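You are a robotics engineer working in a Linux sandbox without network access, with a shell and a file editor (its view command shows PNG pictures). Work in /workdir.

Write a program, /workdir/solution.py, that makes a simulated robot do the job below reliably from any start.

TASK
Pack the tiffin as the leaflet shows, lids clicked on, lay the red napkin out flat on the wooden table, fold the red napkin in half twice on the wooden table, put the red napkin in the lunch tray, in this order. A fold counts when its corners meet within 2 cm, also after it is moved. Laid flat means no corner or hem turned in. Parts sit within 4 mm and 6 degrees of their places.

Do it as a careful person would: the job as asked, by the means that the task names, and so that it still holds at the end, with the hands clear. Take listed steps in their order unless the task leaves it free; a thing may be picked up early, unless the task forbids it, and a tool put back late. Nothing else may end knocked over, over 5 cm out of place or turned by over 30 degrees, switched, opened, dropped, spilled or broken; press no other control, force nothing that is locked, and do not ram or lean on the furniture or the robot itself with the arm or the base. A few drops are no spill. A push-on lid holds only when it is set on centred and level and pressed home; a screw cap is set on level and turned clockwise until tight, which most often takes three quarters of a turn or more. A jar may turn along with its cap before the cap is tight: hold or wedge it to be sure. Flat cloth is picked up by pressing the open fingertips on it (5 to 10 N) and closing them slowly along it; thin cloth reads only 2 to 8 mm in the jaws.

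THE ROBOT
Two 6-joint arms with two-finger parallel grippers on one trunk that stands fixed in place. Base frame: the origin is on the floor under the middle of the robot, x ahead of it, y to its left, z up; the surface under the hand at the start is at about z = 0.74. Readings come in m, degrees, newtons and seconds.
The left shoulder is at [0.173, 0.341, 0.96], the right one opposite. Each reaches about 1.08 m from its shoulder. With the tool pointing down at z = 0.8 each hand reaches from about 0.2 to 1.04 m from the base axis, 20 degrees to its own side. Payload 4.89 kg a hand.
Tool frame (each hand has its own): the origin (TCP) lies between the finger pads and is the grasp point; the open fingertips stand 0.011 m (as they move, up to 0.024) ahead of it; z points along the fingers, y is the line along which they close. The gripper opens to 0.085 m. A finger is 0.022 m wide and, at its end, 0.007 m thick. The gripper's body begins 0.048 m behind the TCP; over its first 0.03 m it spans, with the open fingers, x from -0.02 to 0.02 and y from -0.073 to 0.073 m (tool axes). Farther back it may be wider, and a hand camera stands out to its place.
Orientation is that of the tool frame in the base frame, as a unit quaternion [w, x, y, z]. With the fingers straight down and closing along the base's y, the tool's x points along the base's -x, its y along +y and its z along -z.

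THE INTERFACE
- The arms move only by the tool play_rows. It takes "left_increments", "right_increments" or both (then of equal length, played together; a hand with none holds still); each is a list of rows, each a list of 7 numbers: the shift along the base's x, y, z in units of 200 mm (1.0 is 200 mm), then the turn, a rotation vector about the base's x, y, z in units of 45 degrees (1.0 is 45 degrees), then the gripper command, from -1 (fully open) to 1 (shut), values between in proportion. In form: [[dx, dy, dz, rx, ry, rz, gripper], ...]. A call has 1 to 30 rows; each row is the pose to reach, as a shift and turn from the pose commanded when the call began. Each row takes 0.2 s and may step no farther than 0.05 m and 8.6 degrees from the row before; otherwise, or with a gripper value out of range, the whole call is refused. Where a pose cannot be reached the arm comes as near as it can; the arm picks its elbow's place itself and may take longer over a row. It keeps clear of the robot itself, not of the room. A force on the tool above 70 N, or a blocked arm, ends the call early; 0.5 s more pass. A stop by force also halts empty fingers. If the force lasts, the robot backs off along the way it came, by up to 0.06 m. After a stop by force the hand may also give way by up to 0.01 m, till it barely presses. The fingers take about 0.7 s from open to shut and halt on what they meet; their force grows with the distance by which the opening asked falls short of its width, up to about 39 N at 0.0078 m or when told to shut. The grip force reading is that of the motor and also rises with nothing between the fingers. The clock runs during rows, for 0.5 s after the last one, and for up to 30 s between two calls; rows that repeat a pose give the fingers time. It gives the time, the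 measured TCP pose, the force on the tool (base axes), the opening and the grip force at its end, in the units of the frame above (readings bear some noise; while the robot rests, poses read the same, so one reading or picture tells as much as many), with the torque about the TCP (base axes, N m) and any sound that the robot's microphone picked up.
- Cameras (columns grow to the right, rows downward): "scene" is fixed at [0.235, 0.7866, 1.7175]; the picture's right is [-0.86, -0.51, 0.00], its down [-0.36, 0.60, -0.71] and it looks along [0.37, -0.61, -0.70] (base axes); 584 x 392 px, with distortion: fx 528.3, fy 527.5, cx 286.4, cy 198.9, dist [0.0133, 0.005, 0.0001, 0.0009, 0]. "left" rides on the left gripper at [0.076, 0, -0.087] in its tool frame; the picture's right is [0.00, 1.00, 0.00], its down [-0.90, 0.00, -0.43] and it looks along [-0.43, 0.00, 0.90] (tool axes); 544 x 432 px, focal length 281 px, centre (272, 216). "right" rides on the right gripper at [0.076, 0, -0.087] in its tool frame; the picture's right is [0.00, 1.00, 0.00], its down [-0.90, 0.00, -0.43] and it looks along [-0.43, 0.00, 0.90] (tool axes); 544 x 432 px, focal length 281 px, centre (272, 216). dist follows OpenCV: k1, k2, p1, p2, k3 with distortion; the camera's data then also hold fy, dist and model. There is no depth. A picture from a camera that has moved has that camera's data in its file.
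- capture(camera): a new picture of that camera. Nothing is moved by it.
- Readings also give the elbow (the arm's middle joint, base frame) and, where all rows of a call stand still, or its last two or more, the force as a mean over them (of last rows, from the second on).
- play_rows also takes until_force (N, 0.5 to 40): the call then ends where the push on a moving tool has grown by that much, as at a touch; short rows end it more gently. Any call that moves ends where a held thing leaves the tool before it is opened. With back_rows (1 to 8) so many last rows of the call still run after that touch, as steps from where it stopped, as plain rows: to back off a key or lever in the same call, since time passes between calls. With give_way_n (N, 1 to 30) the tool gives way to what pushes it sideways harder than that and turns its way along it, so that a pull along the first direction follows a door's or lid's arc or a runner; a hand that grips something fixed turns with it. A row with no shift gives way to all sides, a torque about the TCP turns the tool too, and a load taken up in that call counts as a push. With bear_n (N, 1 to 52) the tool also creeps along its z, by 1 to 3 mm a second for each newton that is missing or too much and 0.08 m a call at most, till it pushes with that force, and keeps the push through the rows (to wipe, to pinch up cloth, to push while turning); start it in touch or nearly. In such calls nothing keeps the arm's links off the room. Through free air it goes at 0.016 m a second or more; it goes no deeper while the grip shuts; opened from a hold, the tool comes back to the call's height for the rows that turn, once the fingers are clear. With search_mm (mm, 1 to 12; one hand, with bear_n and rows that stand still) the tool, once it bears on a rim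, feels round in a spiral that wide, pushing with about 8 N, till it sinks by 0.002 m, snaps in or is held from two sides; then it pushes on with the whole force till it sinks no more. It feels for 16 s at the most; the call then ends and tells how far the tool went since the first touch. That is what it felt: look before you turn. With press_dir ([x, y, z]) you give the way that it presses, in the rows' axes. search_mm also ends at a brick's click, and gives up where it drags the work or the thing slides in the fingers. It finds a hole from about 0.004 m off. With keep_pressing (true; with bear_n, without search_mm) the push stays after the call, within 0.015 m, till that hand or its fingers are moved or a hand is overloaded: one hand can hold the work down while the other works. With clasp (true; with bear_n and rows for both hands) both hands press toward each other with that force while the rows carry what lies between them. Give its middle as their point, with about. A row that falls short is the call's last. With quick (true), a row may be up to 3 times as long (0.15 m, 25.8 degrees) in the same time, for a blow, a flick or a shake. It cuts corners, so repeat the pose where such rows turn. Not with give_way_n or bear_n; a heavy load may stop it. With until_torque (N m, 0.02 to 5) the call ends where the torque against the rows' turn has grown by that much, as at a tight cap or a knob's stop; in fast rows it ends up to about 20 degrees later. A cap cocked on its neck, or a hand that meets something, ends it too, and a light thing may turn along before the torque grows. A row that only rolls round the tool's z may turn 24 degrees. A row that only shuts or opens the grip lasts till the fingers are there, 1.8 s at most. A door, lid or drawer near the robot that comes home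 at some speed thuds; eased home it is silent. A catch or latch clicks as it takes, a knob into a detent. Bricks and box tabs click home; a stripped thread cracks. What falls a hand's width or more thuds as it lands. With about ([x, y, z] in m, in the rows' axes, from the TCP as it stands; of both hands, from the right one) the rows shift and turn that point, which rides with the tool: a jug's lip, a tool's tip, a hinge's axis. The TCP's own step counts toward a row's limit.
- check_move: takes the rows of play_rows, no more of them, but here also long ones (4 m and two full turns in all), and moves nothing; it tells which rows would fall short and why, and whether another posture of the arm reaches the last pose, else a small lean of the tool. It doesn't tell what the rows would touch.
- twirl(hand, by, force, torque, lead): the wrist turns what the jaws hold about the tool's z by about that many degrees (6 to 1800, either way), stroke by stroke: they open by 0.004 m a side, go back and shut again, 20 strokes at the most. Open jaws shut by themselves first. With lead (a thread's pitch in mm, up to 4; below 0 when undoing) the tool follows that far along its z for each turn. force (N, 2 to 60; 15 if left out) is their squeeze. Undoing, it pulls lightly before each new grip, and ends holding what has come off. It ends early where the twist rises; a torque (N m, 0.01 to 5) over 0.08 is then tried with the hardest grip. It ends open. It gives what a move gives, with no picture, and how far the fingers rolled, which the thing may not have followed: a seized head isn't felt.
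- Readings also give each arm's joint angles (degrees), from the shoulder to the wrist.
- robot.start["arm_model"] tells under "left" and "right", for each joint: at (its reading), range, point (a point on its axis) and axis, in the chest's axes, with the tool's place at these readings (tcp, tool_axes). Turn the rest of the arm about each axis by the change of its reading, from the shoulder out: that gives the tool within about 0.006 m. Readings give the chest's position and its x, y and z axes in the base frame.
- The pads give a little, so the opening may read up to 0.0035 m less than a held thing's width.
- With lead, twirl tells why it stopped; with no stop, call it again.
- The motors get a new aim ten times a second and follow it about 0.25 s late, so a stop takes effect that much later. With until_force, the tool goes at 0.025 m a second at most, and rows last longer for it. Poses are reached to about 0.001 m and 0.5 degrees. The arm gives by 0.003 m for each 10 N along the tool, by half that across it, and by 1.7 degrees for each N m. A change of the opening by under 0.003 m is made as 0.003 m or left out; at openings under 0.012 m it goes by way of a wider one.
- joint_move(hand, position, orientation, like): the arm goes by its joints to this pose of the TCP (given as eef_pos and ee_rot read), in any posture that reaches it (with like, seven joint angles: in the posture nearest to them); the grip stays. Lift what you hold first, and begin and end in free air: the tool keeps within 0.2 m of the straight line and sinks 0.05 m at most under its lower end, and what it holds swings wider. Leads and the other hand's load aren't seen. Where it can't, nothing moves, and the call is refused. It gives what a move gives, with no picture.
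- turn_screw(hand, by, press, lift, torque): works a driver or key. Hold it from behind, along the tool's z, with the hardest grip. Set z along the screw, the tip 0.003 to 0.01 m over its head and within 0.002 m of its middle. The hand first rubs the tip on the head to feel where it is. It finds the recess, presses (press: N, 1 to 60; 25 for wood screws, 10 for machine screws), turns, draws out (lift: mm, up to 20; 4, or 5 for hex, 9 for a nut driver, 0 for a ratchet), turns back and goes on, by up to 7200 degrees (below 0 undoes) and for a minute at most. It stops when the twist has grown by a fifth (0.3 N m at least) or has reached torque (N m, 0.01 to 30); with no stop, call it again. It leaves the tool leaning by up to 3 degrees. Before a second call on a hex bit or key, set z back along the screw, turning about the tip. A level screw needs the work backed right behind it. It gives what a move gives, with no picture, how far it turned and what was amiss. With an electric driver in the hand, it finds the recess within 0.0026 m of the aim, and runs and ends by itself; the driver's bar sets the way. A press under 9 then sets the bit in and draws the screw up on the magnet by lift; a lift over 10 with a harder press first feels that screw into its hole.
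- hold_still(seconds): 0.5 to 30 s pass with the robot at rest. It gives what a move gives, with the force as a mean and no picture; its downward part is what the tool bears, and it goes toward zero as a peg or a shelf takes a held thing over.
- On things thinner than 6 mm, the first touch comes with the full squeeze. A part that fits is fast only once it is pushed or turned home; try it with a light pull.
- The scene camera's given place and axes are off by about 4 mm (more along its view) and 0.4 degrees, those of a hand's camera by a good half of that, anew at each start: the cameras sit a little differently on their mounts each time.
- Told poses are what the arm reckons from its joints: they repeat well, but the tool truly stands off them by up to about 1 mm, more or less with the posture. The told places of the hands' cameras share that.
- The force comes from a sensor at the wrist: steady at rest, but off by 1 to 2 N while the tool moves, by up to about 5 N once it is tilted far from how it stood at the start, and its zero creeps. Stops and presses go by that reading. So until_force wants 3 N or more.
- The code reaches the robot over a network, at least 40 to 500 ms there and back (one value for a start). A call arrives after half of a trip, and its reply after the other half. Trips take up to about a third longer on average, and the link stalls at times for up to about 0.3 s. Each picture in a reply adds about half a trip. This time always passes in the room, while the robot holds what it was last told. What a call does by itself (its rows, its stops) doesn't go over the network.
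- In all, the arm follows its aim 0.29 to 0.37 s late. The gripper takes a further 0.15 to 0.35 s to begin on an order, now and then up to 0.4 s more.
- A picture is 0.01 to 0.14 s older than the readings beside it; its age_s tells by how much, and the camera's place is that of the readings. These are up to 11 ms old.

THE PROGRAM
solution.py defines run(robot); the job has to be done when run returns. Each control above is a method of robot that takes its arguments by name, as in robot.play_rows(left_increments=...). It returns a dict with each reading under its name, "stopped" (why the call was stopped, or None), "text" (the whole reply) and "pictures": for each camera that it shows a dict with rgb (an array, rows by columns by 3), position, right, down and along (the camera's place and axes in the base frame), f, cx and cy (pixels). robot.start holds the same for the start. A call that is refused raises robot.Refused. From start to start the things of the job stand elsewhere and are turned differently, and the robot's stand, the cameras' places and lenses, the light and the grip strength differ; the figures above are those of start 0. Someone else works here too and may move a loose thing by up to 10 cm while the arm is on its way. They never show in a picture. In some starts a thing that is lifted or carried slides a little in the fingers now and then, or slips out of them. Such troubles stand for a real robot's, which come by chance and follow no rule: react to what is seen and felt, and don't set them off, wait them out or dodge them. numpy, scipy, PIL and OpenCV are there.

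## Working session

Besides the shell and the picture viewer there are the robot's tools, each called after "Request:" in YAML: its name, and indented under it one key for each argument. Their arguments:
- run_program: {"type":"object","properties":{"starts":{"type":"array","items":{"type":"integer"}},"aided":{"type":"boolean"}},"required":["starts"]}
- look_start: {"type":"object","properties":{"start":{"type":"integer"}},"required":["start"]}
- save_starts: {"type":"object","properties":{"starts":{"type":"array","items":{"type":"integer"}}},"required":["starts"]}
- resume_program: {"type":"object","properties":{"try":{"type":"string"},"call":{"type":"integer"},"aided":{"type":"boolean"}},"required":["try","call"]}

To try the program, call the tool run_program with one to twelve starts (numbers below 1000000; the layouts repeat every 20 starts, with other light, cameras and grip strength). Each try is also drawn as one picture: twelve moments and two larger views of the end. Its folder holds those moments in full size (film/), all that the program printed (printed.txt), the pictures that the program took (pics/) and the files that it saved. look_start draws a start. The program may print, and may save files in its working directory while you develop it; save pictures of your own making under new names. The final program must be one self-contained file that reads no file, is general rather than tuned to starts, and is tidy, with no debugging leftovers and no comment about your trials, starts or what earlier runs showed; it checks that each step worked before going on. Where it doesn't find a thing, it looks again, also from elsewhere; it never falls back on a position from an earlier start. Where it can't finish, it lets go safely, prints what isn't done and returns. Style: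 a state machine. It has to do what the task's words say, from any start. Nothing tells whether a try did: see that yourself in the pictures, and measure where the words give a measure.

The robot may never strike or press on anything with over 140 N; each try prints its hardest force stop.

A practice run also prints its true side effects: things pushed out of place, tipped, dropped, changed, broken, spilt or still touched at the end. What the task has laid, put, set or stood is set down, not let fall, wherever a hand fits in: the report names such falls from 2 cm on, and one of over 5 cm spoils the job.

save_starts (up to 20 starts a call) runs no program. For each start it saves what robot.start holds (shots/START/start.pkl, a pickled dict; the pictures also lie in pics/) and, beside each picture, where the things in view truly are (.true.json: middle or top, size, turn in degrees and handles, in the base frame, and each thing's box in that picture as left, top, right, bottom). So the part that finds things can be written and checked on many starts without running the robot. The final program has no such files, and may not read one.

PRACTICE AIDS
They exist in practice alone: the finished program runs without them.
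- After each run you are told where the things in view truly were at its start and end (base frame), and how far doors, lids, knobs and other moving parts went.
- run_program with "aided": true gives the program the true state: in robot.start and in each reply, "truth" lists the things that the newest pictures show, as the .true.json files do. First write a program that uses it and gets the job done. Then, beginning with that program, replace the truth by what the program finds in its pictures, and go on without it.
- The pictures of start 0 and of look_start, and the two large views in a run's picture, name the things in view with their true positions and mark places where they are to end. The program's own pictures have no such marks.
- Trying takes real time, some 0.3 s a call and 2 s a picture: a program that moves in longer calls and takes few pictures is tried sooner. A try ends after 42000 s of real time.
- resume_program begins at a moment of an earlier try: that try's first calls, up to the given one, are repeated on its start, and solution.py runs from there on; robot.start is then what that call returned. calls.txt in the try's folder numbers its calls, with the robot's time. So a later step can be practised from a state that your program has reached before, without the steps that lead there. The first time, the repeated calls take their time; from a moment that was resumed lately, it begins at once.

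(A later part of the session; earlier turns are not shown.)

```bash
cd /workdir && sed -n 620,1080p solution.py
```

```text
        self.packed = []
        self.board = None   # its corners
        self.held = None    # the part in the jaws
        self.offset = None  # of the middle of its rim, in the tool's axes
        self.sides = collections.deque([(-70, 20), (-20, 70), (-45, 45)])   # yaws to look from; trouble brings on the next pair

    # -- looking

    def top(self):
        """Height of the highest part that is not in the hand."""
        tops = [disc.centre[2] + GRASPS[part].top for part, disc in self.places.items() if part is not self.held]
        return max(tops + [BOARD + CUTLET_TIN.height])

    def seat(self, part):
        """Where the middle of the part's rim belongs."""
        return self.places[TIN].centre + GRASPS[part].seat * UP

    def look_from(self, pos, yaw=0.0):
        self.rig.travel({LEFT: Pose(np.array(pos), down(yaw), OPEN)}, self.top() + 0.045, within=0.15)
        return self.rig.look(LEFT)

    def looks(self, part, point):
        """How a part looks at a point: down in the tin the ring shows only its top face."""
        return SUNK_RING if part is RING and TIN in self.places and length(point - self.seat(RING)) < 0.01 else part

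    def spot(self, view, part, around, reach):
        """Seeks the part at the height of a point first, then at the other heights where it could lie."""
        loose = BOARD + part.height
        highest = loose if part is TIN else max(BOARD + TIN.height + GRASPS[part].seat, loose + TIN.height)
        fits = []
        for z in [around[2], *np.arange(loose, highest + 0.01, 0.014)]:
            fits.append(spot(view, self.looks(part, at(around, z)), at(around, z), reach))
            if fits[-1][1] > 0.7 or part not in self.places:
                break
        return max(fits, key=lambda fit: fit[1])[0]

    def spot_anywhere(self, view, part):
        return self.spot(view, part, at(view.tcp + [0.08, 0, 0], BOARD + part.height), view.tcp[2] - BOARD)

    def survey(self):
        """Looks over the table until every part has been seen."""
        for lookout in LOOKOUTS:
            view = self.look_from(lookout)
            for part in GRASPS:
                disc = part not in self.places and self.spot_anywhere(view, part)
                if disc:
                    self.places[part] = disc
            if len(self.places) == len(GRASPS):
                return self.find_board()
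        raise Trouble('not found: ' + ', '.join(part.name for part in GRASPS if part not in self.places))

    def find_board(self):
        middle = np.mean([disc.centre for disc in self.places.values()], 0)
        grid = plan_grid(at(middle, BOARD), 0.3, 0.004)
        for shift in (0.0, -0.08, 0.08):
            r, g, b = np.moveaxis(self.look_from(at(middle + [shift, 0, 0], 1.08)).colours(grid), -1, 0)
            self.board = patch_corners(grid, (b > 1.04 * r) & (b < 1.35 * r) & (g > r) & (r > 60))
            if self.board is not None and depth_inside(self.board, self.board.mean(0)) > TIN.radius:
                return
        raise Trouble('the board under the parts is not to be seen')

    def close_views(self, part, guess, yaws):
        """Pictures of the part from close by and from several sides, with its pose in each; None if it is not there."""
        views, discs = [], []
        # With the hand a little past the part, the camera looks down into the tin.
        past = 0.03 if part is CUTLET_TIN or length((guess - self.seat(TIN))[:2]) < 0.1 else 0.0
        for yaw in yaws:
            view = self.look_from(at(guess + past * toward(yaw), max(guess[2] + 0.08, self.top() + 0.045)), yaw)
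            disc = self.spot(view, part, guess, 0.03)
            if not disc:
                return None
            views.append(view)
            discs.append(disc)
        return views, discs

    def guesses(self, part):
        """Places to seek a part: where it was, where a wider look shows it, in the stack, all over the table."""
        last = self.places[part].centre
        yield last
        for count, lookout in enumerate([at(last - [0.04, 0, 0], 1.02)] + LOOKOUTS):
            disc = self.spot_anywhere(self.look_from(lookout), part)
            if disc:
                yield disc.centre
            if count == 0 and part is not TIN:
                yield self.seat(part)

    def find(self, part, yaws):
        for guess in self.guesses(part):
            found = self.close_views(part, guess, yaws)
            if found:
                return found
        raise Trouble(f'the {part.name} is not to be seen')

    def measure(self, part):
        """The part's pose from two sides."""
        views, discs = self.find(part, self.sides[0])
        guess = Disc.of(np.mean([disc.numbers() for disc in discs], 0))
        disc, share = close_fit(views, self.looks(part, guess.centre), guess)
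        overturned = part in (TUB, TUB_LID) and looks_hollow(views, part, disc) != (part is TUB)
        if overturned and part is TUB and share < 0.7:
            disc, share = close_fit(views, OVERTURNED_TUB, disc)
        if share < 0.45:
            self.places[part] = discs[-1]
            raise Trouble(f'the pictures of the {part.name} do not agree')
        if depth_inside(self.board, disc.centre) > 0.008 and abs(disc.centre[2] - part.height - BOARD) < 0.002:
            disc = Disc(at(disc.centre, BOARD + part.height), UP)
        elif np.radians(disc.tilt) * 2 * part.radius < 0.6 * (BOARD - TABLE):
            disc.axis = UP
        disc.fallen = 2 * overturned
        self.places[part] = disc
        return disc

    def tub_lies_on_side(self):
        """Whether the tub is found as a yellow patch that is oblong from straight above."""
        for lookout in LOOKOUTS:
            found = lying_tub(self.look_from(lookout), lookout, 0.2)
            for _ in range(2):
                if found:
                    middle = found[0].centre
                    found = lying_tub(self.look_from(at(middle + [0.076, 0, 0], self.top() + 0.07)), middle, 0.05)
            if found and found[1] < 0.85:
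                self.places[TUB] = found[0]
                return True
        return False

    def calibrate(self):
        """Finds out how the camera sits on the hand."""
        views, discs = self.find(CUTLET_TIN, (70, -10, -90))
        fits = [fit_pose([view], CUTLET_TIN, disc)[0] for view, disc in zip(views, discs)]
        mount, disc = fit_mount(views, CUTLET_TIN, fits)
        if length(mount[:3]) > 0.015 or agreement(views, CUTLET_TIN, disc) < 0.45:
            raise Trouble('the pictures for the camera check do not agree')
        self.rig.cameras[LEFT].mount = mount
        self.places[CUTLET_TIN] = disc

    def follow(self, view, part, disc):
        """How far the part is from where it is expected, if a picture shows it about there and so tilted; else None."""
        found, share = best_fit([view], part, around_pose(disc, 0.004, 0.0007, 0), (1, 1, 0.0005, 0.005, 0.005), disc)
        return at(found.centre - disc.centre, 0) if share > 0.4 else None

    def shift_stack(self, shift):
        for part in [TIN] + self.packed:
            self.places[part] = Disc(self.places[part].centre + at(shift, 0), UP)

    def follow_stack(self, view):
        """Notes where the stack stands, by its uppermost tin. Gives how far it has moved."""
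        part = CUTLET_TIN if CUTLET_TIN in self.packed else TIN
        shift = self.follow(view, part, Disc(self.seat(part), UP))
        if shift is None:
            now = spot(view, part, self.seat(part), 0.12)[0]
            if not now or now.tilt > 4:
                raise Trouble(f'the {part.name} no longer stands where it did')
            shift = at(now.centre - self.seat(part), 0)
        if length(shift) > 0.0015:
            self.shift_stack(shift)
        return length(shift)

    def clearance(self, part, point):
        """How far a point is from the other parts."""
        return min(length((point - place.centre)[:2]) - other.radius
                   for other, place in self.places.items() if other is not part and other not in self.packed)

    def room(self, part, point):
        """How much room a part would have all round, standing on the board at a point."""
        return min(self.clearance(part, point) - part.radius, depth_inside(self.board, point) - 0.7 * part.radius)

    def free_spot(self, part, rolling=False):
        """The roomiest spot of the board; to roll the part over there, the leaning hand needs room too."""
        def merit(point):
            for_hand = self.clearance(part, point + 0.08 * toward(ROLL_YAW)) - 0.06 if rolling else np.inf
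            return min(self.room(part, point), for_hand) - 0.3 * stretch(LEFT, point)

        return max(plan_grid(at(self.board.mean(0), BOARD), 0.15, 0.005).reshape(-1, 3), key=merit)

    # -- picking up

    def finger_room(self, part, pose):
        """How much room the other parts and the table leave to a hand that grips a part in this pose."""
        inner, outer = sorted([pose.gap / 2, GRASPS[part].width / 2])
        points = pose.pos + pose.rot.apply([CAMERA_CORNER] + [
            [x, side * y, tip_length(GRASPS[part].width) - back] for x in (-0.012, 0, 0.012) for side in (-1, 1)
            for thickness, back in FINGER for y in (inner, outer, outer + thickness)])
        gaps = [0.012, 3 * (points[:, 2].min() - TABLE)]
        for other, place in self.places.items():
            if other is not part:
                beside = np.linalg.norm((points - place.centre)[:, :2], axis=-1) - other.radius
                if GRASPS[other].side:
                    within = length((self.places[part].centre - place.centre)[:2]) < other.radius - part.radius / 2
                    beside = (-beside if within else beside) - 0.002
                gaps.append(np.maximum(beside, points[:, 2] - place.centre[2] - GRASPS[other].top).min())
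        return min(gaps)

    def grasp_pose(self, part):
        """The way of holding the part that leaves the fingers most room and turns the wrist least."""
        grasp, disc = GRASPS[part], self.places[part]
        yaws, slack = (range(-90, 91, 5), grasp.slack) if disc.lie is None else ([disc.lie], 2 * grasp.slack)
        choices = []
        for yaw, side, miss in itertools.product(yaws, {-grasp.side, grasp.side}, np.linspace(-1, 1, 5) if slack else [0]):
            rot, depth = swing(UP, disc.axis) * down(yaw), grasp.depth * (1 - 0.25 * abs(miss))
            pose = Pose(disc.centre + rot.apply([miss * slack, side, depth - tip_length(grasp.width)]), rot,
                        grasp.release if miss else grasp.entry)
            crowding = np.exp(-self.finger_room(part, pose) / 0.004)
            choices.append((crowding + abs(yaw) / 1200 + 0.55 * abs(miss) + 6 * stretch(LEFT, pose.pos), pose))
        return min(choices, key=lambda choice: choice[0])[1]

    def jaws_hold(self, part):
        return abs(self.rig.gap(LEFT) - GRASPS[part].width) < GRASPS[part].leeway

    def close_on(self, part):
        for rows in (3, 1):
            self.rig.grip([LEFT], GRASPS[part].squeeze, rows)
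            if self.jaws_hold(part):
                self.held = part
                return
        self.rig.grip([LEFT], GRASPS[part].entry)
        raise Trouble(f'the jaws did not close on the {part.name}')

    def pick(self, part):
        rig, grasp, disc = self.rig, GRASPS[part], self.places[part]
        pose = self.grasp_pose(part)
        rig.travel({LEFT: pose.shifted(disc.axis * (grasp.depth + grasp.top + 0.035))}, self.top() + 0.04, step=0.03)
        touched = rig.feel({LEFT: pose}, step=0.005)
        shift = 0 * UP if disc.fallen else self.follow(rig.look(LEFT), part, disc)
        if shift is None or length(shift) > 0.003 or (touched and length(rig.pos(LEFT) - pose.pos) > 0.004):
            raise Trouble(f'the {part.name} is not between the fingers')
        if touched:
            rig.play({LEFT: rig.here(LEFT).shifted(0.003 * disc.axis)})
        self.close_on(part)
        self.offset = rig.rot(LEFT).inv().apply(disc.centre - rig.pos(LEFT))
        self.offset[1] = np.sign(self.offset[1]) * grasp.side

    def in_hand(self):
        """Where the held part should be, by the way it was gripped."""
        rot = self.rig.rot(LEFT)
        return Disc(self.rig.pos(LEFT) + rot.apply(self.offset), rot.apply(-UP))

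    def check_hold(self, view):
        """Makes sure that the part still sits in the jaws as it was gripped, and notes how far it has sagged."""
        part, expected = self.held, self.in_hand()
        tries = around_pose(expected, 0.0028, 0.0007, 0, (0.0, -0.001, -0.002))
        found, share = best_fit([view], part, tries, (1, 1, 0.0015, 0.012, 0.012), expected)
        slip = found.centre - expected.centre
        if share < 0.4 and part is RING and not colours_suit(view, part, expected):
            self.held = None
        if share < 0.4 or length(slip[:2]) > 0.003 or found.tilt > 3:
            raise Trouble(f'the {part.name} has slipped')
        self.offset[2] += max(0.0, -slip[2])

    # -- setting down

    def carrying(self, centre, rot=None):
        """The pose that holds the part level with the middle of its rim at a point."""
        aim = self.rig.aims[LEFT].upright()
        rot = aim.rot if rot is None else rot
        return Pose(centre - rot.apply(self.offset), rot, aim.gap)

    def carry(self, point, rot=None):
        """Carries the part low over the others to above a point."""
        part = self.held
        pose = self.carrying(at(point, self.top() + part.height + 0.01), rot)
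        self.rig.travel({LEFT: pose}, pose.pos[2], step=0.02, within=0.0015)
        if not self.jaws_hold(part):
            self.held = None
            raise Trouble(f'the {part.name} slipped out of the fingers')

    def let_go(self):
        rig, grasp = self.rig, GRASPS[self.held]
        rig.grip([LEFT], grasp.release, rows=3)
        self.held = None
        away = rig.rot(LEFT).apply([0, 0, -(grasp.depth + grasp.top + 0.025)])
        rig.play({LEFT: rig.here(LEFT).shifted(away)}, step=0.008)

    def stand_on(self, point, rot=None):
        """Lowers the held part onto a point of the board."""
        self.carry(point, rot)
        self.rig.feel({LEFT: self.carrying(at(point, TABLE + self.held.height - 0.004))})
        self.places[self.held] = Disc(at(point, BOARD + self.held.height), UP)

    def set_down(self):
        self.stand_on(self.free_spot(self.held))
        self.let_go()

    def waiting_place(self, part):
        """Where the held part leaves the stack in view: over it, or beside it if it would hide it."""
        if part not in COVERS:
            return self.seat(part)
        aside = self.rig.rot(LEFT).apply([0, 0.105, 0])
        side = self.offset[1] if GRASPS[part].side else aside @ (self.rig.pos(LEFT) - self.seat(part))
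        return self.seat(part) + np.copysign(1, side) * aside

    def lower_into_place(self, part, nudge):
        """Lowers the held part until it rests. Says whether it went home."""
        rig = self.rig
        goal = at(self.places[TUB if part is TUB_LID else TIN].centre, self.seat(part)[2]) + nudge
        self.carry(goal)
        pose = self.carrying(goal)
        if part is RING:
            # The fingers are inside the ring, so they can only go down as far as the tub's lid.
            pose = pose.at_height(self.seat(TUB_LID)[2] + GRASPS[TUB_LID].top + tip_length(GRASPS[RING].release))
            rig.feel({LEFT: pose}, step=0.003)
            home = rig.pos(LEFT)[2] < pose.pos[2] + 0.005
        else:
            rests = rig.feel({LEFT: pose.shifted(-0.008 * UP)}, step=0.003)
            if 0.0025 < rig.pos(LEFT)[2] - pose.pos[2] < 0.007:
                rig.press([LEFT], 6, rows=2, search_mm=2)
            home = rests and rig.pos(LEFT)[2] < pose.pos[2] + 0.0025
        return home and (part in COVERS or self.follow_stack(rig.look(LEFT)) < 0.003)

    def insert(self, part, nudge):
        for _ in range(3):
            self.carry(self.waiting_place(part))
            view = self.rig.look(LEFT)
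            self.check_hold(view)
            if self.follow_stack(view) < 0.004:
                break
        if not self.lower_into_place(part, nudge):
            raise Trouble(f'the {part.name} does not go into its place')
        self.places[part] = Disc(self.seat(part), UP)
        self.let_go()

    # -- the steps

    def stand_tin(self):
        """Says whether the bottom tin stands level and well on the board; moves it to such a place if not."""
        if CUTLET_TIN in self.packed:
            self.shift_stack(self.measure(CUTLET_TIN).centre - self.seat(CUTLET_TIN))
            return True
        disc = self.measure(TIN)
        for part in self.packed:
            if length(self.places[part].centre - self.seat(part)) > 0.004:
                self.places[part] = Disc(self.seat(part), UP)
        no_better_place = self.room(TIN, self.free_spot(TIN)) < 0.012
        if disc.tilt < 2 and (depth_inside(self.board, disc.centre) > 0.7 * TIN.radius or no_better_place):
            return True
        self.pick(TIN)
        self.set_down()
        return False

    def turn_upright(self, part):
        """Rolls a fallen part over on a free spot, by a quarter turn with each new grip."""
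        rig, grasp, point = self.rig, GRASPS[part], self.free_spot(part, rolling=True)
        middles = [part.height / 2, grasp.width / 2][-self.places[part].fallen:]

        def leaning(lean, height, gap=grasp.squeeze):
            return {LEFT: tips_at(point, ROLL_YAW, grasp.width, lean, height=BOARD - TABLE + height).opened(gap)}

        def shows_tub_bottom():
            face = Disc(point + middles[-1] * UP - part.height / 2 * toward(ROLL_YAW), toward(ROLL_YAW))
            return deep_yellow(rig.look(LEFT).colours(face.centre + 0.007 * face.spokes(12))).mean() > 0.5

        self.pick(part)
        self.carry(point, down(ROLL_YAW / 2))
        self.stand_on(point, down(ROLL_YAW))
        for middle in middles:
            leans, height, self.held = [20, -70], max(0.001, middle - 0.012), None
            rig.grip([LEFT], grasp.release, rows=3)
            rig.move(leaning(leans[0], height, grasp.release), step=0.005)
            if len(middles) == 1 and shows_tub_bottom():
                leans.reverse()
                rig.move(leaning(leans[0], height, grasp.release), step=0.005)
            self.close_on(part)
            for lean in leans:
                rig.move(leaning(lean, 0.03), step=0.01)
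            rig.feel(leaning(leans[1], 0.0))
        self.let_go()
        rig.move({LEFT: rig.here(LEFT).upright().at_height(self.top() + 0.06)})

    def seated(self, part):
        """Whether a part that has just been measured sits in its place."""
        disc = self.places[part]
        miss = disc.centre - self.seat(part)
        if part in COVERS and abs(miss[2]) < 0.0025 and disc.tilt < 2:
            # Only a cover that is nested in the stack lies this low and level.
            self.shift_stack(miss)
        elif part not in COVERS and length(miss[:2]) < 0.01:
            self.follow_stack(self.rig.look(LEFT))
        miss = disc.centre - self.seat(part)
        return length(miss[:2]) < 0.004 and abs(miss[2]) < 0.0035 and disc.tilt < 6

    def put(self, part, failures):
        """Moves a part to its seat, or to a level spot first; after repeated failures it aims a little to one side."""
        self.pick(part)
        self.rig.sounds = ''
        if self.places[part].tilt > 2:
            self.set_down()
        else:
            self.insert(part, 0.0013 * toward(137 * failures) * (failures > 2))

    def click(self, part):
        """Presses on the middle of a lid, harder and harder, until it is heard to snap."""
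        rig = self.rig
        pose = Pose(self.seat(part) + (GRASPS[part].top + tip_length(0)) * UP, down(), 0.0)
        rig.travel({LEFT: pose.shifted(0.03 * UP)}, self.top() + 0.04)
        rig.grip([LEFT], 0.0)
        if not rig.feel({LEFT: pose.shifted(-0.007 * UP)}) or rig.pos(LEFT)[2] > pose.pos[2] + 0.004:
            raise Trouble(f'the {part.name} is not under the fingers')
        for force in (20, 30, 40, 52):
            rig.press([LEFT], force, rows=6)
            if any(sound in rig.sounds for sound in CLICKS):
                break
        rig.play({LEFT: pose.shifted(0.05 * UP)}, step=0.01)
        return any(sound in rig.sounds for sound in CLICKS)


# ---------------------------------------------------------------- finding the napkin, the tray and the table's edge

SIDE = 0.35
CLOTH_TOP = TABLE + 0.003
TRAY_RIM = TABLE + 0.018
PLAN_STEP = 0.0012
AHEAD, LEFTWARD, BACK = toward(0), toward(90), toward(180)


@dataclass
class Sheet:
    """The napkin as it is seen from above."""
    grid: np.ndarray
    colours: np.ndarray     # at the points of that grid
    outline: np.ndarray
    corners: np.ndarray     # of the four straight sides that fit the outline: far left, far right, near right, near left

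    @property
    def centre(self):
        return self.corners.mean(0)

    @property
    def share(self):
        """Its area as a share of the whole napkin's."""
        return cv2.contourArea(np.float32(self.outline[:, :2])) / SIDE ** 2

    @property
    def sides(self):
        """The lengths of its far, right, near and left side."""
        return np.linalg.norm(np.roll(self.corners, -1, 0) - self.corners, axis=-1)

    @property
    def skew(self):
        """By how much the diagonal from the far left is longer than the other."""
        return length(self.corners[0] - self.corners[2]) - length(self.corners[1] - self.corners[3])

    @property
    def dents(self):
        """By how much the outline falls short of each corner."""
        return np.array([max(0.0, -depth_inside(self.outline, corner)) for corner in self.corners])

    def measures(self, long, wide, leeway):
        """Whether it fills a rectangle of about this size."""
        misses = min(np.abs(self.sides - np.roll([long, wide] * 2, shift)).max() for shift in (0, 1))
        return misses < leeway and abs(self.share * SIDE ** 2 - long * wide) < 0.4 * leeway * (long + wide)

    def tip(self, way):
        """The point of the outline that lies farthest one way."""
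        return self.outline[np.argmax(self.outline @ way)]

    def pointing(self, tip):
        """The heading in which a tip of the outline points."""
        distances = np.linalg.norm(self.outline - tip, axis=-1)
        return heading(tip - self.outline[(distances > 0.01) & (distances < 0.045)].mean(0))


def mosaic(views, grid):
```

```bash
cd /workdir && sed -n 1080,1480p solution.py
```

```text
def mosaic(views, grid):
    """The colours at a grid's points, each from the view that looks down on it most steeply."""
    colours = np.array([view.colours(grid, raw=True) for view in views])
    slants = np.array([np.linalg.norm(grid - view.origin, axis=-1) / (view.origin[2] - TABLE) for view in views])
    best = np.where(np.isnan(colours[..., 0]), np.inf, slants).argmin(0)
    return np.take_along_axis(colours, best[None, ..., None], 0)[0]


def red_checks(colours):
    r, g, b = np.moveaxis(colours, -1, 0)
    return ndimage.binary_opening((r - g > 0.33 * r) & (np.abs(g - b) < 0.4 * (r - g)) & (r > 50), np.ones((3, 3)))


def largest_patch(mask):
    labels, count = ndimage.label(mask)
    return labels == np.bincount(labels[mask]).argmax() if count else mask


def cloth_mask(colours):
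    """Where a plan shows the napkin: its red checks, grown out to the border with the table."""
    r, g, b = np.moveaxis(colours, -1, 0)
    red = red_checks(colours)
    red &= largest_patch(ndimage.distance_transform_edt(~red) * PLAN_STEP < 0.025)
    if red.sum() * PLAN_STEP ** 2 < 0.002:
        return None
    away = ndimage.distance_transform_edt(~red) * PLAN_STEP
    core = ndimage.distance_transform_edt(away < 0.02) * PLAN_STEP > 0.022
    kinds = np.select([core, (away > 0.04) | np.isnan(r)], [cv2.GC_FGD, cv2.GC_BGD], cv2.GC_PR_BGD).astype(np.uint8)
    tints = np.nan_to_num(np.stack([50 + 3 * (g - b), 100 + 0.4 * (r - g), 0.2 * g], -1)).clip(0, 255).astype(np.uint8)
    cv2.grabCut(tints, kinds, None, None, None, 4, cv2.GC_INIT_WITH_MASK)
    return largest_patch(ndimage.binary_opening(np.isin(kinds, (cv2.GC_FGD, cv2.GC_PR_FGD)), np.ones((3, 3))))


def fit_corners(outline):
    """The corners of four straight sides that fit an outline, clockwise from the far left."""
    corners = cv2.boxPoints(cv2.minAreaRect(np.float32(outline))).astype(float)
    corners = corners[np.argsort([(90 - heading(corner - corners.mean(0))) % 360 for corner in corners])]
    for reach in (0.05, 0.012):
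        normals, offsets = [], []
        for start, end in zip(corners, np.roll(corners, -1, 0)):
            way = unit(end - start)
            along, across = (outline - (start + end) / 2) @ way, (outline - start) @ [-way[1], way[0]]
            near = outline[(np.abs(along) < 0.42 * length(end - start)) & (np.abs(across) < reach)]
            line = cv2.fitLine(np.float32(np.vstack([near, start, end]) * 1000), cv2.DIST_L1, 0, 0.01, 0.001).ravel()
            normals.append([-line[1], line[0]])
            offsets.append(normals[-1] @ line[2:] / 1000)
        corners = np.array([np.linalg.lstsq([normals[side - 1], normals[side]], [offsets[side - 1], offsets[side]],
                                            rcond=None)[0] for side in range(4)], float)
    return corners


def find_sheet(views, around, edge):
    """As much of the napkin as lies beyond the table's edge and within 0.3 m of a point; None if there is none."""
    grid = plan_grid(around, 0.3, PLAN_STEP)
    colours = mosaic(views, grid)
    mask = cloth_mask(np.where(grid[..., :1] > edge, colours, np.nan))
    if mask is None:
        return None
    columns, rows = cv2.findContours(mask.astype(np.uint8), cv2.RETR_EXTERNAL, cv2.CHAIN_APPROX_NONE)[0][0][:, 0].T
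    outline = grid[rows, columns]
    return Sheet(grid, colours, outline, np.array([at(corner, CLOTH_TOP) for corner in fit_corners(outline[:, :2])]))


def still_there(sheet, view, point):
    """Whether a close picture shows the napkin round a point as it was seen before."""
    slack, half = round(0.009 / PLAN_STEP), round(0.06 / PLAN_STEP)
    row, column = np.clip(np.round((point - sheet.grid[0, 0])[:2] / PLAN_STEP).astype(int),
                          half + slack, len(sheet.grid) - half - slack)
    now = orange(view.colours(sheet.grid[row - half:row + half, column - half:column + half], raw=True))
    half += slack
    before = orange(sheet.colours[row - half:row + half, column - half:column + half])
    likeness = cv2.matchTemplate(np.nan_to_num(before), np.nan_to_num(now), cv2.TM_CCOEFF_NORMED,
                                 mask=np.float32(np.isfinite(now)))
    return np.nan_to_num(likeness).max() > 0.6


def teal(colours):
    r, g, b = np.moveaxis(colours, -1, 0)
    return (g > 1.35 * r) & (b > 1.35 * r) & (b < 1.5 * g) & (g > 30)


def wooden(colours):
    r, g, b = np.moveaxis(colours, -1, 0)
    return (r > g) & (g > 0.68 * r) & (b < 0.87 * g)


def find_tray(view):
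    """The corners of as much of the tray as a view shows; None if it shows none."""
    grid = plan_grid(at(view.tcp, TRAY_RIM), 0.45, 0.002)
    corners = patch_corners(grid, teal(view.colours(grid)))
    return None if corners is None else np.array([at(corner, TRAY_RIM) for corner in corners])


def tray_shift(views, corners):
    """How far the tray has moved from these corners, by views in which it is partly hidden."""
    step, reach = 0.003, 40
    grid = plan_grid(corners.mean(0), 0.3, step)
    plans = [view.colours(grid) for view in views]
    votes = sum(1.0 * teal(plan) - wooden(plan) for plan in plans)
    shape = [[depth_inside(corners, point) > 0 for point in row] for row in grid[reach:-reach, reach:-reach]]
    scores = cv2.matchTemplate(np.float32(votes), np.float32(shape), cv2.TM_CCORR)
    return at(min(np.argwhere(scores > scores.max() - 20) - reach, key=length), 0) * step


def find_wood(view, point, way, reach, half_width):
    """Where bare wood begins on a line through a point; None if the view shows no such border within reach."""
    line = point + np.arange(-reach, reach, 0.001)[:, None] * way
    grid = line[:, None] + np.linspace(-half_width, half_width, 80)[:, None] * np.cross(UP, way)
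    r, g, b = np.moveaxis(view.colours(grid, raw=True), -1, 0)
    warmth = (g - b) / (g + 10)
    rise = ndimage.gaussian_filter1d(np.percentile(np.nan_to_num(warmth[6:] - warmth[:-6]), 35, axis=1), 2)
    return line[3 + rise.argmax()] if rise.max() > 0.045 else None


# ---------------------------------------------------------------- handling cloth

CLEAR = 0.91    # the TCP's height for moves across the table
AJAR = 0.014    # an opening at which the fingers press on cloth without catching it
OUTWARD = {LEFT: 1, RIGHT: -1}


def tips_at(point, yaw, gap, lean=0.0, roll=0.0, height=0.0):
    """The pose with the fingertips round a point, at a height over the table.

    The wrist leans to the camera's side, and rolls toward the finger on the tool's +y side.
    """
    rot = turn(toward(yaw), -roll) * turn(toward(yaw - 90), lean) * down(yaw)
    lowest = TABLE + 0.001 + 0.011 * np.sin(np.radians(abs(lean)))
    return Pose(at(point, lowest + height) - rot.apply([0, 0, tip_length(gap)]), rot, gap)


def side_by_side(points, tilt, height=0.0, gap=0.0, lean=12.0):
    """The poses of both hands on a hem that runs from right to left.

    The wrists tilt away from the robot or, below zero, toward it, and one of them leans to the left.
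    Hands that are close together turn their cameras outside; otherwise the left one keeps it away from the tiffin.
    """
    yaw = heading(points[LEFT] - points[RIGHT])
    if length(points[LEFT] - points[RIGHT]) < 0.7 * SIDE:
        return {LEFT: tips_at(points[LEFT], yaw - 180, gap, lean, tilt, height),
                RIGHT: tips_at(points[RIGHT], yaw, gap, -3, -tilt, height + 0.001)}
    return {LEFT: tips_at(points[LEFT], yaw, gap, -min(lean, 0), -tilt, height),
            RIGHT: tips_at(points[RIGHT], yaw, gap, -max(lean, 0), -tilt, height)}


def shifted(poses, shift):
    return {hand: pose.shifted(shift) for hand, pose in poses.items()}


def moved(points, shift):
    return {hand: point + shift for hand, point in points.items()}


class ClothHands:
    """Presses, drags, pinches and releases cloth with one hand or both."""

    def __init__(self, rig):
        self.rig = rig
        self.doubted = None     # where the napkin lay when it last seemed to have moved

    def hover(self, poses, sheet):
        """Goes to just above the poses and makes sure that the napkin still lies as it was seen."""
        self.rig.travel(shifted(poses, 0.03 * UP), CLEAR)
        if self.doubted is not None and length(sheet.centre - self.doubted) < 0.004:
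            return
        if not any(still_there(sheet, self.rig.look(hand), pose.pos) for hand, pose in poses.items()):
            self.doubted = sheet.centre
            raise Trouble('the napkin is no longer where it was')

    def bear_on(self, poses, force):
        """Lowers the fingertips until they are felt to bear on the cloth."""
        rig = self.rig
        rig.move(shifted(poses, 0.006 * UP), step=0.01)
        idle = {hand: rig.force(hand)[2] for hand in poses}
        for _ in range(4):
            heights = {hand: rig.pos(hand)[2] for hand in poses}
            rig.press(poses, force, rows=6)
            if all(rig.force(hand)[2] > 0.65 * force + 0.35 * idle[hand] or rig.pos(hand)[2] > heights[hand] - 0.0003 for hand in poses):
                return
        raise Trouble('the fingertips find nothing to bear on')

    def rub(self, goals, force, **pace):
        """Moves the hands or their fingers while they keep bearing on the cloth."""
        for _ in range(4):
            if not self.rig.play(goals, bear_n=force, press_dir=[0, 0, -1], **pace):
                return
        raise Trouble('the fingertips cannot move along the table')

    def slide(self, shifts, force, angle=0.0):
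        """Slides and turns the cloth under the fingertips."""
        aims = self.rig.aims
        self.rub({hand: Pose(aims[hand].pos + at(shift, 0), turn(UP, angle) * aims[hand].rot, aims[hand].gap)
                  for hand, shift in shifts.items()}, force, step=0.008, rows=1 + int(abs(angle) / 4))

    def gather(self, inward, force, gap, rows):
        """Opens or closes the fingers along the cloth. Each hand follows on its inward way, so that one finger stays put."""
        aims = self.rig.aims
        self.rub({hand: aims[hand].shifted(way * (aims[hand].gap - max(gap, 0.005)) / 2).opened(gap)
                  for hand, way in inward.items()}, force, rows=rows, hold=2)

    def pinch(self, inward, force):
        """Gathers a pleat between the fingers."""
        self.gather(inward, force, AJAR, 11)
        self.gather(inward, force, 0.0, 1)
        self.shut(inward)

    def shut(self, hands):
        """Waits until the fingers have shut on the cloth."""
        for _ in range(4):
            gaps = {hand: self.rig.gap(hand) for hand in hands}
            self.rig.grip(hands, 0.0, rows=3)
            if all(self.rig.gap(hand) > gap - 0.0005 for hand, gap in gaps.items()):
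                return

    def unpinch(self, inward, force, gap):
        """Opens the fingers along the cloth, which draws the pinched pleat flat."""
        self.gather(inward, force, AJAR, 1)
        self.gather(inward, force, gap, 7)
        self.withdraw(inward)

    def holds(self, hand):
        return self.rig.aims[hand].gap == 0 and 0.0008 < self.rig.gap(hand) < AJAR

    def carry(self, poses, step=0.015):
        """Moves the hands that hold the cloth, and makes sure that they still do."""
        self.rig.move(poses, step, within=0.012)
        if not all(map(self.holds, poses)):
            raise Trouble('the napkin is not in the fingers')

    def withdraw(self, hands, away=0.06 * UP):
        self.rig.move({hand: self.rig.aims[hand].shifted(away) for hand in hands}, step=0.015, within=0.03)

    def release(self, hands, gap, away=0.06 * UP):
        self.rig.grip(hands, gap)
        self.withdraw(hands, away)


# ---------------------------------------------------------------- laying out, folding and moving the napkin

# By the napkin's number of folds:
SIZES = [(SIDE, SIDE), (SIDE, SIDE / 2), (SIDE / 2, SIDE / 2)]
OVERHANGS = [0.018, 0.018, 0.021]           # so much of it stands out over the table's edge without drooping
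LANDINGS = [(0.0145, 0.0), (0.022, 0.0025)]  # the fingers lay a hem down so far short of the far side, and to the left

TRAY_LOOKOUTS = [(0.58, -0.38), (0.72, -0.42), (0.45, -0.55), (0.45, -0.2), (0.7, -0.15), (0.62, -0.7)]
NAPKIN_LOOKOUTS = [(0.0, 0.0), (0.0, -0.2), (0.0, 0.2), (0.12, 0.0), (-0.15, 0.0)]


class Napkin:
    """Works on the napkin in the free lane between the tray and the tiffin's board."""

    def __init__(self, rig, tiffin):
        self.rig, self.tiffin, self.hands = rig, tiffin, ClothHands(rig)
        self.tray = None    # its corners
        self.edge = None    # x of the table's near edge
        self.lane = None    # y of the lane's middle
        self.sheet = None   # the napkin as it was last seen
        self.folds = 0
        self.facing = 0.0   # the heading of the side opposite the second fold
        self.drawn = None   # x of the far side, once the near side is drawn over the table's edge

    # -- looking

    def spot(self, ahead, left=0.0):
        """A point of the table, from where the lane's middle meets the near edge."""
        return np.array([self.edge + ahead, self.lane + left, CLOTH_TOP])

    def lookout(self, hand, point, lean=0.0):
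        """A pose high over a point, or as near to it as the arm reaches."""
        reach = point[:2] - ARM_BASES[hand]
        wrist = at(ARM_BASES[hand] + unit(reach) * min(length(reach), 0.79), 1.25)
        rot = turn(LEFTWARD, -lean) * down()
        return Pose(wrist + rot.apply(0.24 * UP), rot, OPEN)

    def look_over(self, hand, point, lean=0.0):
        self.rig.travel({hand: self.lookout(hand, np.asarray(point), lean)}, CLEAR, within=0.1)
        return self.rig.look(hand)

    def locate_tray(self):
        last = [] if self.tray is None else [self.tray.mean(0)]
        for point in last + TRAY_LOOKOUTS:
            for _ in range(3):
                corners = find_tray(self.look_over(RIGHT, point))
                if corners is None or depth_inside(corners, corners.mean(0)) < 0.03:
                    break
                seen_from, point = point, corners.mean(0)
                if length(point[:2] - seen_from[:2]) < 0.025 and depth_inside(corners, point) > 0.1:
                    self.tray = corners
                    return
        raise Trouble('the lunch tray is not to be seen')

    def survey(self):
        """Finds the tray, the lane and the table's edge."""
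        self.locate_tray()
        self.lane = (self.tray[:, 1].max() + self.tiffin.board[:, 1].min()) / 2 - 0.012
        for back in (0.08, 0.16, 0.0):
            view = self.look_over(LEFT, [self.tray[:, 0].mean() - back, self.lane], -10)
            edge = find_wood(view, np.array([0.5, self.lane, TABLE]), AHEAD, 0.4, 0.16)
            if edge is not None:
                self.edge = edge[0]
                return
        raise Trouble('the edge of the table is not to be seen')

    def look(self):
        """Sees how the napkin lies, with the right hand out of the way."""
        for shift in NAPKIN_LOOKOUTS:
            point = self.spot(0.19 + shift[0], shift[1])
            self.rig.travel({LEFT: self.lookout(LEFT, point, -10), RIGHT: self.lookout(RIGHT, self.spot(0.1, -0.4 + shift[1]))},
                            CLEAR, within=0.1)
            self.sheet = find_sheet([self.rig.look(LEFT), self.look_over(LEFT, point, 10)], point, self.edge)
            if self.sheet and np.abs(self.sheet.outline - point).max() < 0.29:
                return self.sheet
        raise Trouble('the napkin is not to be seen')

    # -- laying it out

    def far_corners(self):
        return {hand: self.sheet.tip(0.6 * AHEAD + side * LEFTWARD) for hand, side in OUTWARD.items()}

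    def spread(self):
        """Drags the two far corners apart."""
        corners = self.far_corners()
        poses = {hand: tips_at(corners[hand] - 0.002 * AHEAD - 0.021 * side * LEFTWARD, 0, 0.0, 15, 14 * side)
                 for hand, side in OUTWARD.items()}
        self.hands.hover(poses, self.sheet)
        self.hands.bear_on(poses, 6)
        self.hands.slide({hand: self.spot(0.38, 0.17 * side) - corners[hand] for hand, side in OUTWARD.items()}, 6)
        self.hands.release(poses, AJAR)

    def shake_out(self):
        """Lets the napkin hang by its far corners in front of the table, and draws it back on over the edge."""
        def holding(ahead, height, lean=12):
            return {hand: tips_at(self.spot(ahead, 0.131 * side), 0, 0.0, lean, height=height) for hand, side in OUTWARD.items()}

        poses, inward = {}, {}
        for hand, corner in self.far_corners().items():
            yaw = np.clip(self.sheet.pointing(corner) - 45 * OUTWARD[hand], -30, 30)
            inward[hand] = toward(yaw - 90 * OUTWARD[hand])
            poses[hand] = tips_at(corner + 0.025 * inward[hand] - 0.01 * toward(yaw), yaw, 0.034, 12)
        self.hands.hover(poses, self.sheet)
        self.hands.bear_on(poses, 6)
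        self.hands.pinch(inward, 6)
        self.hands.carry(holding(0.34, 0.04))
        for way in ((0.1, 0.38), (-0.04, 0.38, 5), (-0.04, 0.08, 5), (0.22, 0.08), (0.35, 0.03)):
            self.hands.carry(holding(*way), 0.023)
        self.hands.bear_on(holding(0.365, 0.0), 5)
        self.hands.unpinch({hand: -side * LEFTWARD for hand, side in OUTWARD.items()}, 5, 0.042)

    def square_up(self):
        """Draws the ends of the shorter diagonal apart."""
        far_left, far_right, near_right, near_left = self.sheet.corners
        ends = min({LEFT: far_left, RIGHT: near_right}, {LEFT: near_left, RIGHT: far_right}, key=lambda ends: length(ends[LEFT] - ends[RIGHT]))
        way = unit(ends[LEFT] - ends[RIGHT])
        poses = {hand: tips_at(ends[hand] - 0.035 * side * way + 0.01 * AHEAD, 0, AJAR, 10) for hand, side in OUTWARD.items()}
        self.hands.hover(poses, self.sheet)
        self.hands.bear_on(poses, 5)
        self.hands.slide({hand: side * way * (0.006 + 0.3 * abs(self.sheet.skew)) for hand, side in OUTWARD.items()}, 5)
        self.hands.release(poses, AJAR)

    # -- folding it

    def holds_on(self, end):
        """A point for each hand on the napkin's far or near side, a little in from the corners."""
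        left, right = self.sheet.corners[[0, 1] if end is AHEAD else [3, 2]]
        inward = unit(right - left)
        return {LEFT: left + 0.02 * inward, RIGHT: left + max(length(right - left) - 0.02, 0.148) * inward}

    def pull(self, end, goals):
        """Drags the napkin by its far or near side."""
        holds = self.holds_on(end)
        poses = side_by_side(moved(holds, -0.045 * end), -12 * (end is AHEAD), gap=AJAR, lean=10)
        self.hands.hover(poses, self.sheet)
        self.hands.bear_on(poses, 5)
        self.hands.slide({hand: goals[hand] - holds[hand] for hand in holds}, 5)
        self.hands.withdraw(poses, 0.03 * UP)

    def draw_to_edge(self):
        """Draws the napkin's near side over the table's edge, or first into the lane and clear of the edge."""
        near, far = self.holds_on(BACK), self.holds_on(AHEAD)
        astray = max(abs((holds[LEFT] + holds[RIGHT])[1] / 2 - self.lane) for holds in (near, far))
        if astray > 0.035 or min(point[0] for point in near.values()) < self.edge + 0.004:
            half = length(far[LEFT] - far[RIGHT]) / 2
            self.pull(AHEAD, {hand: self.spot(0.04 + SIZES[self.folds][0], side * half) for hand, side in OUTWARD.items()})
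        else:
            hem = self.edge - OVERHANGS[self.folds]
            self.pull(BACK, {hand: at([hem, point[1]], CLOTH_TOP) for hand, point in near.items()})
            self.drawn = hem + np.mean([far[hand][0] - near[hand][0] for hand in near])

    def overhangs(self):
        """Whether the napkin has just been drawn over the edge, and is seen to have gone as far as it should."""
        drawn, self.drawn = self.drawn, None
        return drawn is not None and abs(self.sheet.corners[:2, 0].mean() - drawn) < 0.007

    def take_overhang(self, leans):
        """Slips a finger of each hand under the overhanging hems, and takes all the layers by their faces."""
        points = {hand: at([self.edge, point[1]], CLOTH_TOP) for hand, point in self.holds_on(BACK).items()}

        def lower_tips_at(ahead, height, upper_height, tilt, lean):
            gap = min((upper_height - height) / np.sin(np.radians(-tilt)), OPEN)
            to_middle = turn(LEFTWARD, tilt).apply(gap / 2 * AHEAD)
            return side_by_side(moved(points, ahead * AHEAD + to_middle), tilt, height + to_middle[2], gap, lean)
```

```bash
cd /workdir && sed -n 1480,1800p solution.py
```

```text
            return side_by_side(moved(points, ahead * AHEAD + to_middle), tilt, height + to_middle[2], gap, lean)

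        self.hands.hover(side_by_side(moved(points, 0.01 * AHEAD), -15, 0.02, 0.05, leans[0]), self.sheet)
        way = [(-0.024, 0.012, 0.05), (-0.021, -0.024, 0.014), (-0.005, -0.026, 0.012), (-0.007, -0.012, 0.016),
               (-0.002, 0.006, 0.02), (0.001, 0.008, 0.008)]
        tilt, lean = self.rig.first_in_reach(itertools.product(range(-39, -20, 3), leans),
                                             lambda choice: lower_tips_at(*way[1], choice[0] - 2, choice[1]))
        for stop in way:
            self.rig.move(lower_tips_at(*stop, tilt, lean), 0.012 if stop in way[:2] else 0.004)
        self.hands.shut(points)
        return points, tilt, lean

    def drop_hem(self, points, outward, tilt, height, lean):
        """Opens the fingers and draws them out from under the hem."""
        for way, rise in ((0.008, 0.003), (0.032, 0.004), (0.034, 0.05)):
            self.rig.move(side_by_side(moved(points, way * outward), tilt, height + rise, 0.03, lean), 0.005, within=0.03)

    def fold(self):
        """Carries the napkin's near side over to its far side."""
        far = self.holds_on(AHEAD)
        starts, _, lean = self.take_overhang([12] if self.folds else [0, 10, -10, 20, -20, 30, -30])
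        across = unit(far[RIGHT] - far[LEFT])
        along = np.cross(UP, across)
        short, left = LANDINGS[self.folds]
        end = far[LEFT] - short * along - left * across
        ends = {LEFT: end, RIGHT: end + length(starts[LEFT] - starts[RIGHT]) * across}

        def between(share, tilt, height):
            points = {hand: starts[hand] + share * (ends[hand] - starts[hand]) for hand in starts}
            return side_by_side(points, tilt, height, lean=lean)

        for way in ((0.08, -27, 0.05), (0.3, -15, 0.12), (0.53, -5, 0.145)):
            self.hands.carry(between(*way))
        tilt = self.rig.first_in_reach(range(15, -25, -5), lambda tilt: between(1.1, tilt, 0.06))
        self.hands.carry(between(0.85, tilt, 0.08))
        self.hands.carry(between(1.0, tilt, 0.014), 0.01)
        self.folds, self.facing = self.folds + 1, heading(along)
        self.drop_hem(ends, along, tilt, 0.014, lean)

    def turn_due(self):
        """The turn that would make an end of the halved napkin, or the hems of the quartered one, face the robot."""
        far_left, far_right, _, near_left = self.sheet.corners
        long_way = heading(max(far_left - near_left, far_left - far_right, key=length))
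        if self.folds == 1:
            return (45 - long_way) % 180 - 45
        self.facing += (long_way - self.facing + 45) % 90 - 45
        return -180 - self.facing

    def turn_half(self):
        """Slides the halved napkin round, with a hand on each end. The wrists lean so that the arms pass each other."""
        angle, centre, strokes = self.turn_due(), self.sheet.centre, 6
        spoke = turn(UP, -angle).apply([-0.135, -0.03, 0])
        poses = {hand: tips_at(centre + side * spoke, 90 - angle, AJAR, -10 * side) for hand, side in OUTWARD.items()}
        self.hands.hover(poses, self.sheet)
        self.hands.bear_on(poses, 5)
        for _ in range(strokes):
            chord = turn(UP, angle / strokes).apply(spoke) - spoke
            self.hands.slide({hand: side * chord + (self.spot(0.2) - centre) / strokes for hand, side in OUTWARD.items()},
                             5, angle / strokes)
            spoke += chord
        self.hands.withdraw(poses)

    def turn_quarter(self):
        """Slides the quartered napkin round under one hand."""
        angle = self.turn_due()
        poses = {RIGHT: tips_at(self.sheet.centre, -angle / 2, 0.08)}
        self.rig.travel({LEFT: self.lookout(LEFT, self.spot(0.1, 0.35))}, CLEAR, within=0.1)
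        self.hands.hover(poses, self.sheet)
        self.hands.bear_on(poses, 6)
        self.hands.slide({RIGHT: self.spot(0.135) - self.sheet.centre}, 6)
        for _ in range(2):
            self.hands.slide({RIGHT: 0 * UP}, 6, angle / 2)
            self.facing += angle / 2
        self.hands.withdraw(poses)

    # -- putting it in the tray

    def put_in_tray(self):
        """Lifts the folded napkin by its hems, stands its fold in the tray and lays it down from there."""
        lean = np.interp(length(self.tray.mean(0)[:2] - ARM_BASES[LEFT]), [1.0, 1.08], [12, 30])
        starts, tilt, _ = self.take_overhang([lean])
        along = toward((heading(self.tray[1] - self.tray[0]) + 45) % 90 - 45)
        across = np.cross(UP, along) * length(starts[LEFT] - starts[RIGHT]) / 2

        def in_tray(ahead):
            return {hand: self.tray.mean(0) + ahead * along + side * across for hand, side in OUTWARD.items()}

        def holding(ahead, tilt, height):
            return side_by_side(in_tray(ahead), tilt, height, lean=lean)

        for ahead, height in ((0.03, 0.07), (0.13, 0.195)):
            self.hands.carry(side_by_side(moved(starts, ahead * AHEAD), tilt, height, lean=lean))
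        for _ in range(3):
            choices = itertools.product((0.08, 0.06, 0.04, 0.02), (-25, -35, -45, -55))
            ahead, tilt = self.rig.first_in_reach(choices, lambda choice: holding(*choice, 0.195))
            self.hands.carry(holding(ahead, tilt, 0.195))
            shift = tray_shift([self.rig.look(hand) for hand in starts], self.tray)
            if length(shift) < 0.012:
                break
            self.tray = self.tray + shift
        self.hands.carry(holding(ahead, tilt, 0.155))
        last_tilt = self.rig.first_in_reach(range(-35, 5, 5), lambda tilt: holding(-0.1, tilt, 0.07))
        self.hands.carry(holding(ahead - 0.085, (tilt + last_tilt) / 2, 0.1))
        self.hands.carry(holding(-0.057, last_tilt, 0.018), 0.01)
        self.drop_hem(in_tray(-0.057), -along, last_tilt, 0.018, lean)
        self.hands.withdraw(starts, 0.1 * UP + 0.04 * AHEAD)

    def lies_in_tray(self):
        """Whether the napkin is seen to lie folded inside the tray."""
        self.rig.travel({LEFT: self.lookout(LEFT, self.spot(0.1, 0.2))}, CLEAR, within=0.1)
        view = self.look_over(RIGHT, self.tray.mean(0))
        self.sheet = find_sheet([view], at(self.tray.mean(0), CLOTH_TOP + 0.006), self.edge)
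        return bool(self.sheet and self.sheet.measures(SIDE / 2, SIDE / 2, 0.03)
                    and min(depth_inside(self.tray, corner) for corner in self.sheet.corners) > 0)

    def let_go(self):
        """Lowers onto the table whatever the hands still hold of the napkin, and draws them clear."""
        rig = self.rig
        holders = [hand for hand in OUTWARD if self.hands.holds(hand)]
        if holders:
            nearest = min(rig.pos(hand)[0] for hand in holders)
            if nearest < self.edge + 0.03:
                rig.play({hand: rig.here(hand).shifted((self.edge + 0.05 - nearest) * AHEAD + 0.02 * UP) for hand in OUTWARD}, 0.015)
            rig.play({hand: rig.here(hand).at_height(TABLE + 0.05) for hand in holders}, 0.015)
        rig.grip(OUTWARD, 0.03, rows=3)
        rig.play({hand: rig.here(hand).upright().at_height(max(rig.pos(hand)[2], CLEAR)) for hand in OUTWARD}, 0.015)


# ---------------------------------------------------------------- the state machine

class State(enum.Enum):
    SURVEY = 'finding the parts'
    CALIBRATE = 'checking the camera'
    STAND_TIN = 'standing the bottom tin level'
    FIND_PART = 'looking at a part'
    SEEK_TUB = 'seeking a tub that has rolled'
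    TURN_UPRIGHT = 'turning a fallen part upright'
    PUT_PART = 'putting a part in the tiffin'
    CLICK_LID = 'clicking a lid on'
    FIND_TRAY = 'finding the tray'
    INSPECT = 'looking at the napkin'
    SPREAD = 'spreading the napkin'
    SHAKE_OUT = 'laying the napkin out'
    SQUARE_UP = 'smoothing the napkin'
    DRAW_TO_EDGE = 'drawing the napkin to the edge'
    FOLD = 'folding the napkin'
    TURN_HALF = 'turning the halved napkin'
    TURN_QUARTER = 'turning the quartered napkin'
    PUT_IN_TRAY = 'putting the napkin in the tray'
    CHECK_TRAY = 'looking into the tray'
    DONE = 'done'


class Job:
    """One method for each state: it does that step and names the next state.

    The tiffin's states check their own work; those of the napkin leave that to INSPECT and CHECK_TRAY.
    """
    PACKING_ORDER = (TUB, TUB_LID, RING, CUTLET_TIN, LID)
    GOALS = ('pack the tiffin', 'lay the napkin out flat', 'fold it once', 'fold it twice', 'put it in the tray')

    def __init__(self, robot):
        self.rig = Rig(robot)
        self.tiffin = Tiffin(self.rig)
        self.napkin = Napkin(self.rig, self.tiffin)
        self.failures = collections.Counter()
        self.laid_flat = False

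    def packed(self):
        return LID in self.tiffin.packed

    def part(self):
        return self.PACKING_ORDER[len(self.tiffin.packed)]

    def part_done(self):
        self.tiffin.packed.append(self.part())
        return State.FIND_TRAY if self.packed() else State.FIND_PART

    def not_done(self):
        return self.GOALS[self.packed() + self.laid_flat + self.napkin.folds:]

    # -- the tiffin's states

    def survey(self):
        self.rig.move({RIGHT: Pose(np.array([0.5, -0.35, 1.05]), down(), OPEN)})
        self.tiffin.survey()
        return State.CALIBRATE

    def calibrate(self):
        self.tiffin.calibrate()
        return State.STAND_TIN

    def stand_tin(self):
        return State.FIND_PART if self.tiffin.stand_tin() else State.STAND_TIN

    def find_part(self):
        if self.tiffin.measure(self.part()).fallen:
            return State.TURN_UPRIGHT
        if not self.tiffin.seated(self.part()):
            return State.PUT_PART
        return State.CLICK_LID if self.part() in (TUB_LID, LID) else self.part_done()

    def seek_tub(self):
        return State.TURN_UPRIGHT if self.tiffin.tub_lies_on_side() else State.STAND_TIN

    def turn_upright(self):
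        self.tiffin.turn_upright(self.part())
        return State.FIND_PART

    def put_part(self):
        self.tiffin.put(self.part(), self.failures[self.part()])
        return State.FIND_PART

    def click_lid(self):
        return self.part_done() if self.tiffin.click(self.part()) else State.PUT_PART

    # -- the napkin's states

    def find_tray(self):
        self.napkin.survey()
        return State.INSPECT

    def inspect(self):
        napkin = self.napkin
        sheet = napkin.look()
        overhangs = napkin.overhangs()
        hidden = OVERHANGS[napkin.folds] * (sheet.tip(BACK)[0] < napkin.edge + 0.004)
        while napkin.folds and not sheet.measures(SIZES[napkin.folds][0] - hidden, SIDE / 2, 0.03):
            napkin.folds -= 1
        if napkin.folds:
            if overhangs:
                return State.FOLD if napkin.folds == 1 else State.PUT_IN_TRAY
            if abs(napkin.turn_due()) > 15:
                return State.TURN_HALF if napkin.folds == 1 else State.TURN_QUARTER
            return State.DRAW_TO_EDGE
        smoothed = self.laid_flat
        self.laid_flat = bool(sheet.measures(SIDE - hidden, SIDE, 0.018) and sheet.dents.max() < 0.012)
        if self.laid_flat:
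            if overhangs:
                return State.FOLD
            return State.SQUARE_UP if abs(sheet.skew) > (0.01 if smoothed else 0.004) and not hidden else State.DRAW_TO_EDGE
        far = napkin.far_corners()
        return State.SHAKE_OUT if length(far[LEFT] - far[RIGHT]) > 0.8 * SIDE else State.SPREAD

    def spread(self):
        self.napkin.spread()
        return State.INSPECT

    def shake_out(self):
        self.napkin.shake_out()
        return State.INSPECT

    def square_up(self):
        self.napkin.square_up()
        return State.INSPECT

    def draw_to_edge(self):
        self.napkin.draw_to_edge()
        return State.INSPECT

    def fold(self):
        self.napkin.fold()
        return State.INSPECT

    def turn_half(self):
        self.napkin.turn_half()
        return State.INSPECT

    def turn_quarter(self):
        self.napkin.turn_quarter()
        return State.INSPECT

    def put_in_tray(self):
        self.napkin.put_in_tray()
        return State.CHECK_TRAY

    def check_tray(self):
        return State.DONE if self.napkin.lies_in_tray() else State.INSPECT

    # -- after trouble

    def let_go(self):
        if self.packed():
            return self.napkin.let_go()
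        if self.tiffin.held:
            self.tiffin.set_down()
        self.rig.play({LEFT: self.rig.here(LEFT).shifted(0.05 * UP)}, step=0.01)

    def after_trouble(self, state):
        """The state to go on from."""
        if state in (State.SURVEY, State.CALIBRATE, State.FIND_TRAY, State.CHECK_TRAY):
            return state
        if self.packed():
            return State.INSPECT
        self.failures[self.part()] += 1
        self.tiffin.sides.rotate(-1)
        return State.SEEK_TUB if state is State.FIND_PART and self.part() is TUB else State.STAND_TIN


def run(robot):
    job, state, visits = Job(robot), State.SURVEY, collections.Counter()
    while state is not State.DONE:
        step = state, len(job.tiffin.packed)
        visits[step] += 1
        if visits[step] > (60 if state is State.INSPECT else 12):
            print('Not done:', ', '.join(job.not_done()))
            return
        try:
            state = getattr(job, state.name.lower())()
        except (Trouble, robot.Refused) as trouble:
            print(f'While {state.value}: {trouble}')
            with contextlib.suppress(Trouble, robot.Refused):
                job.let_go()
            state = job.after_trouble(state)
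```

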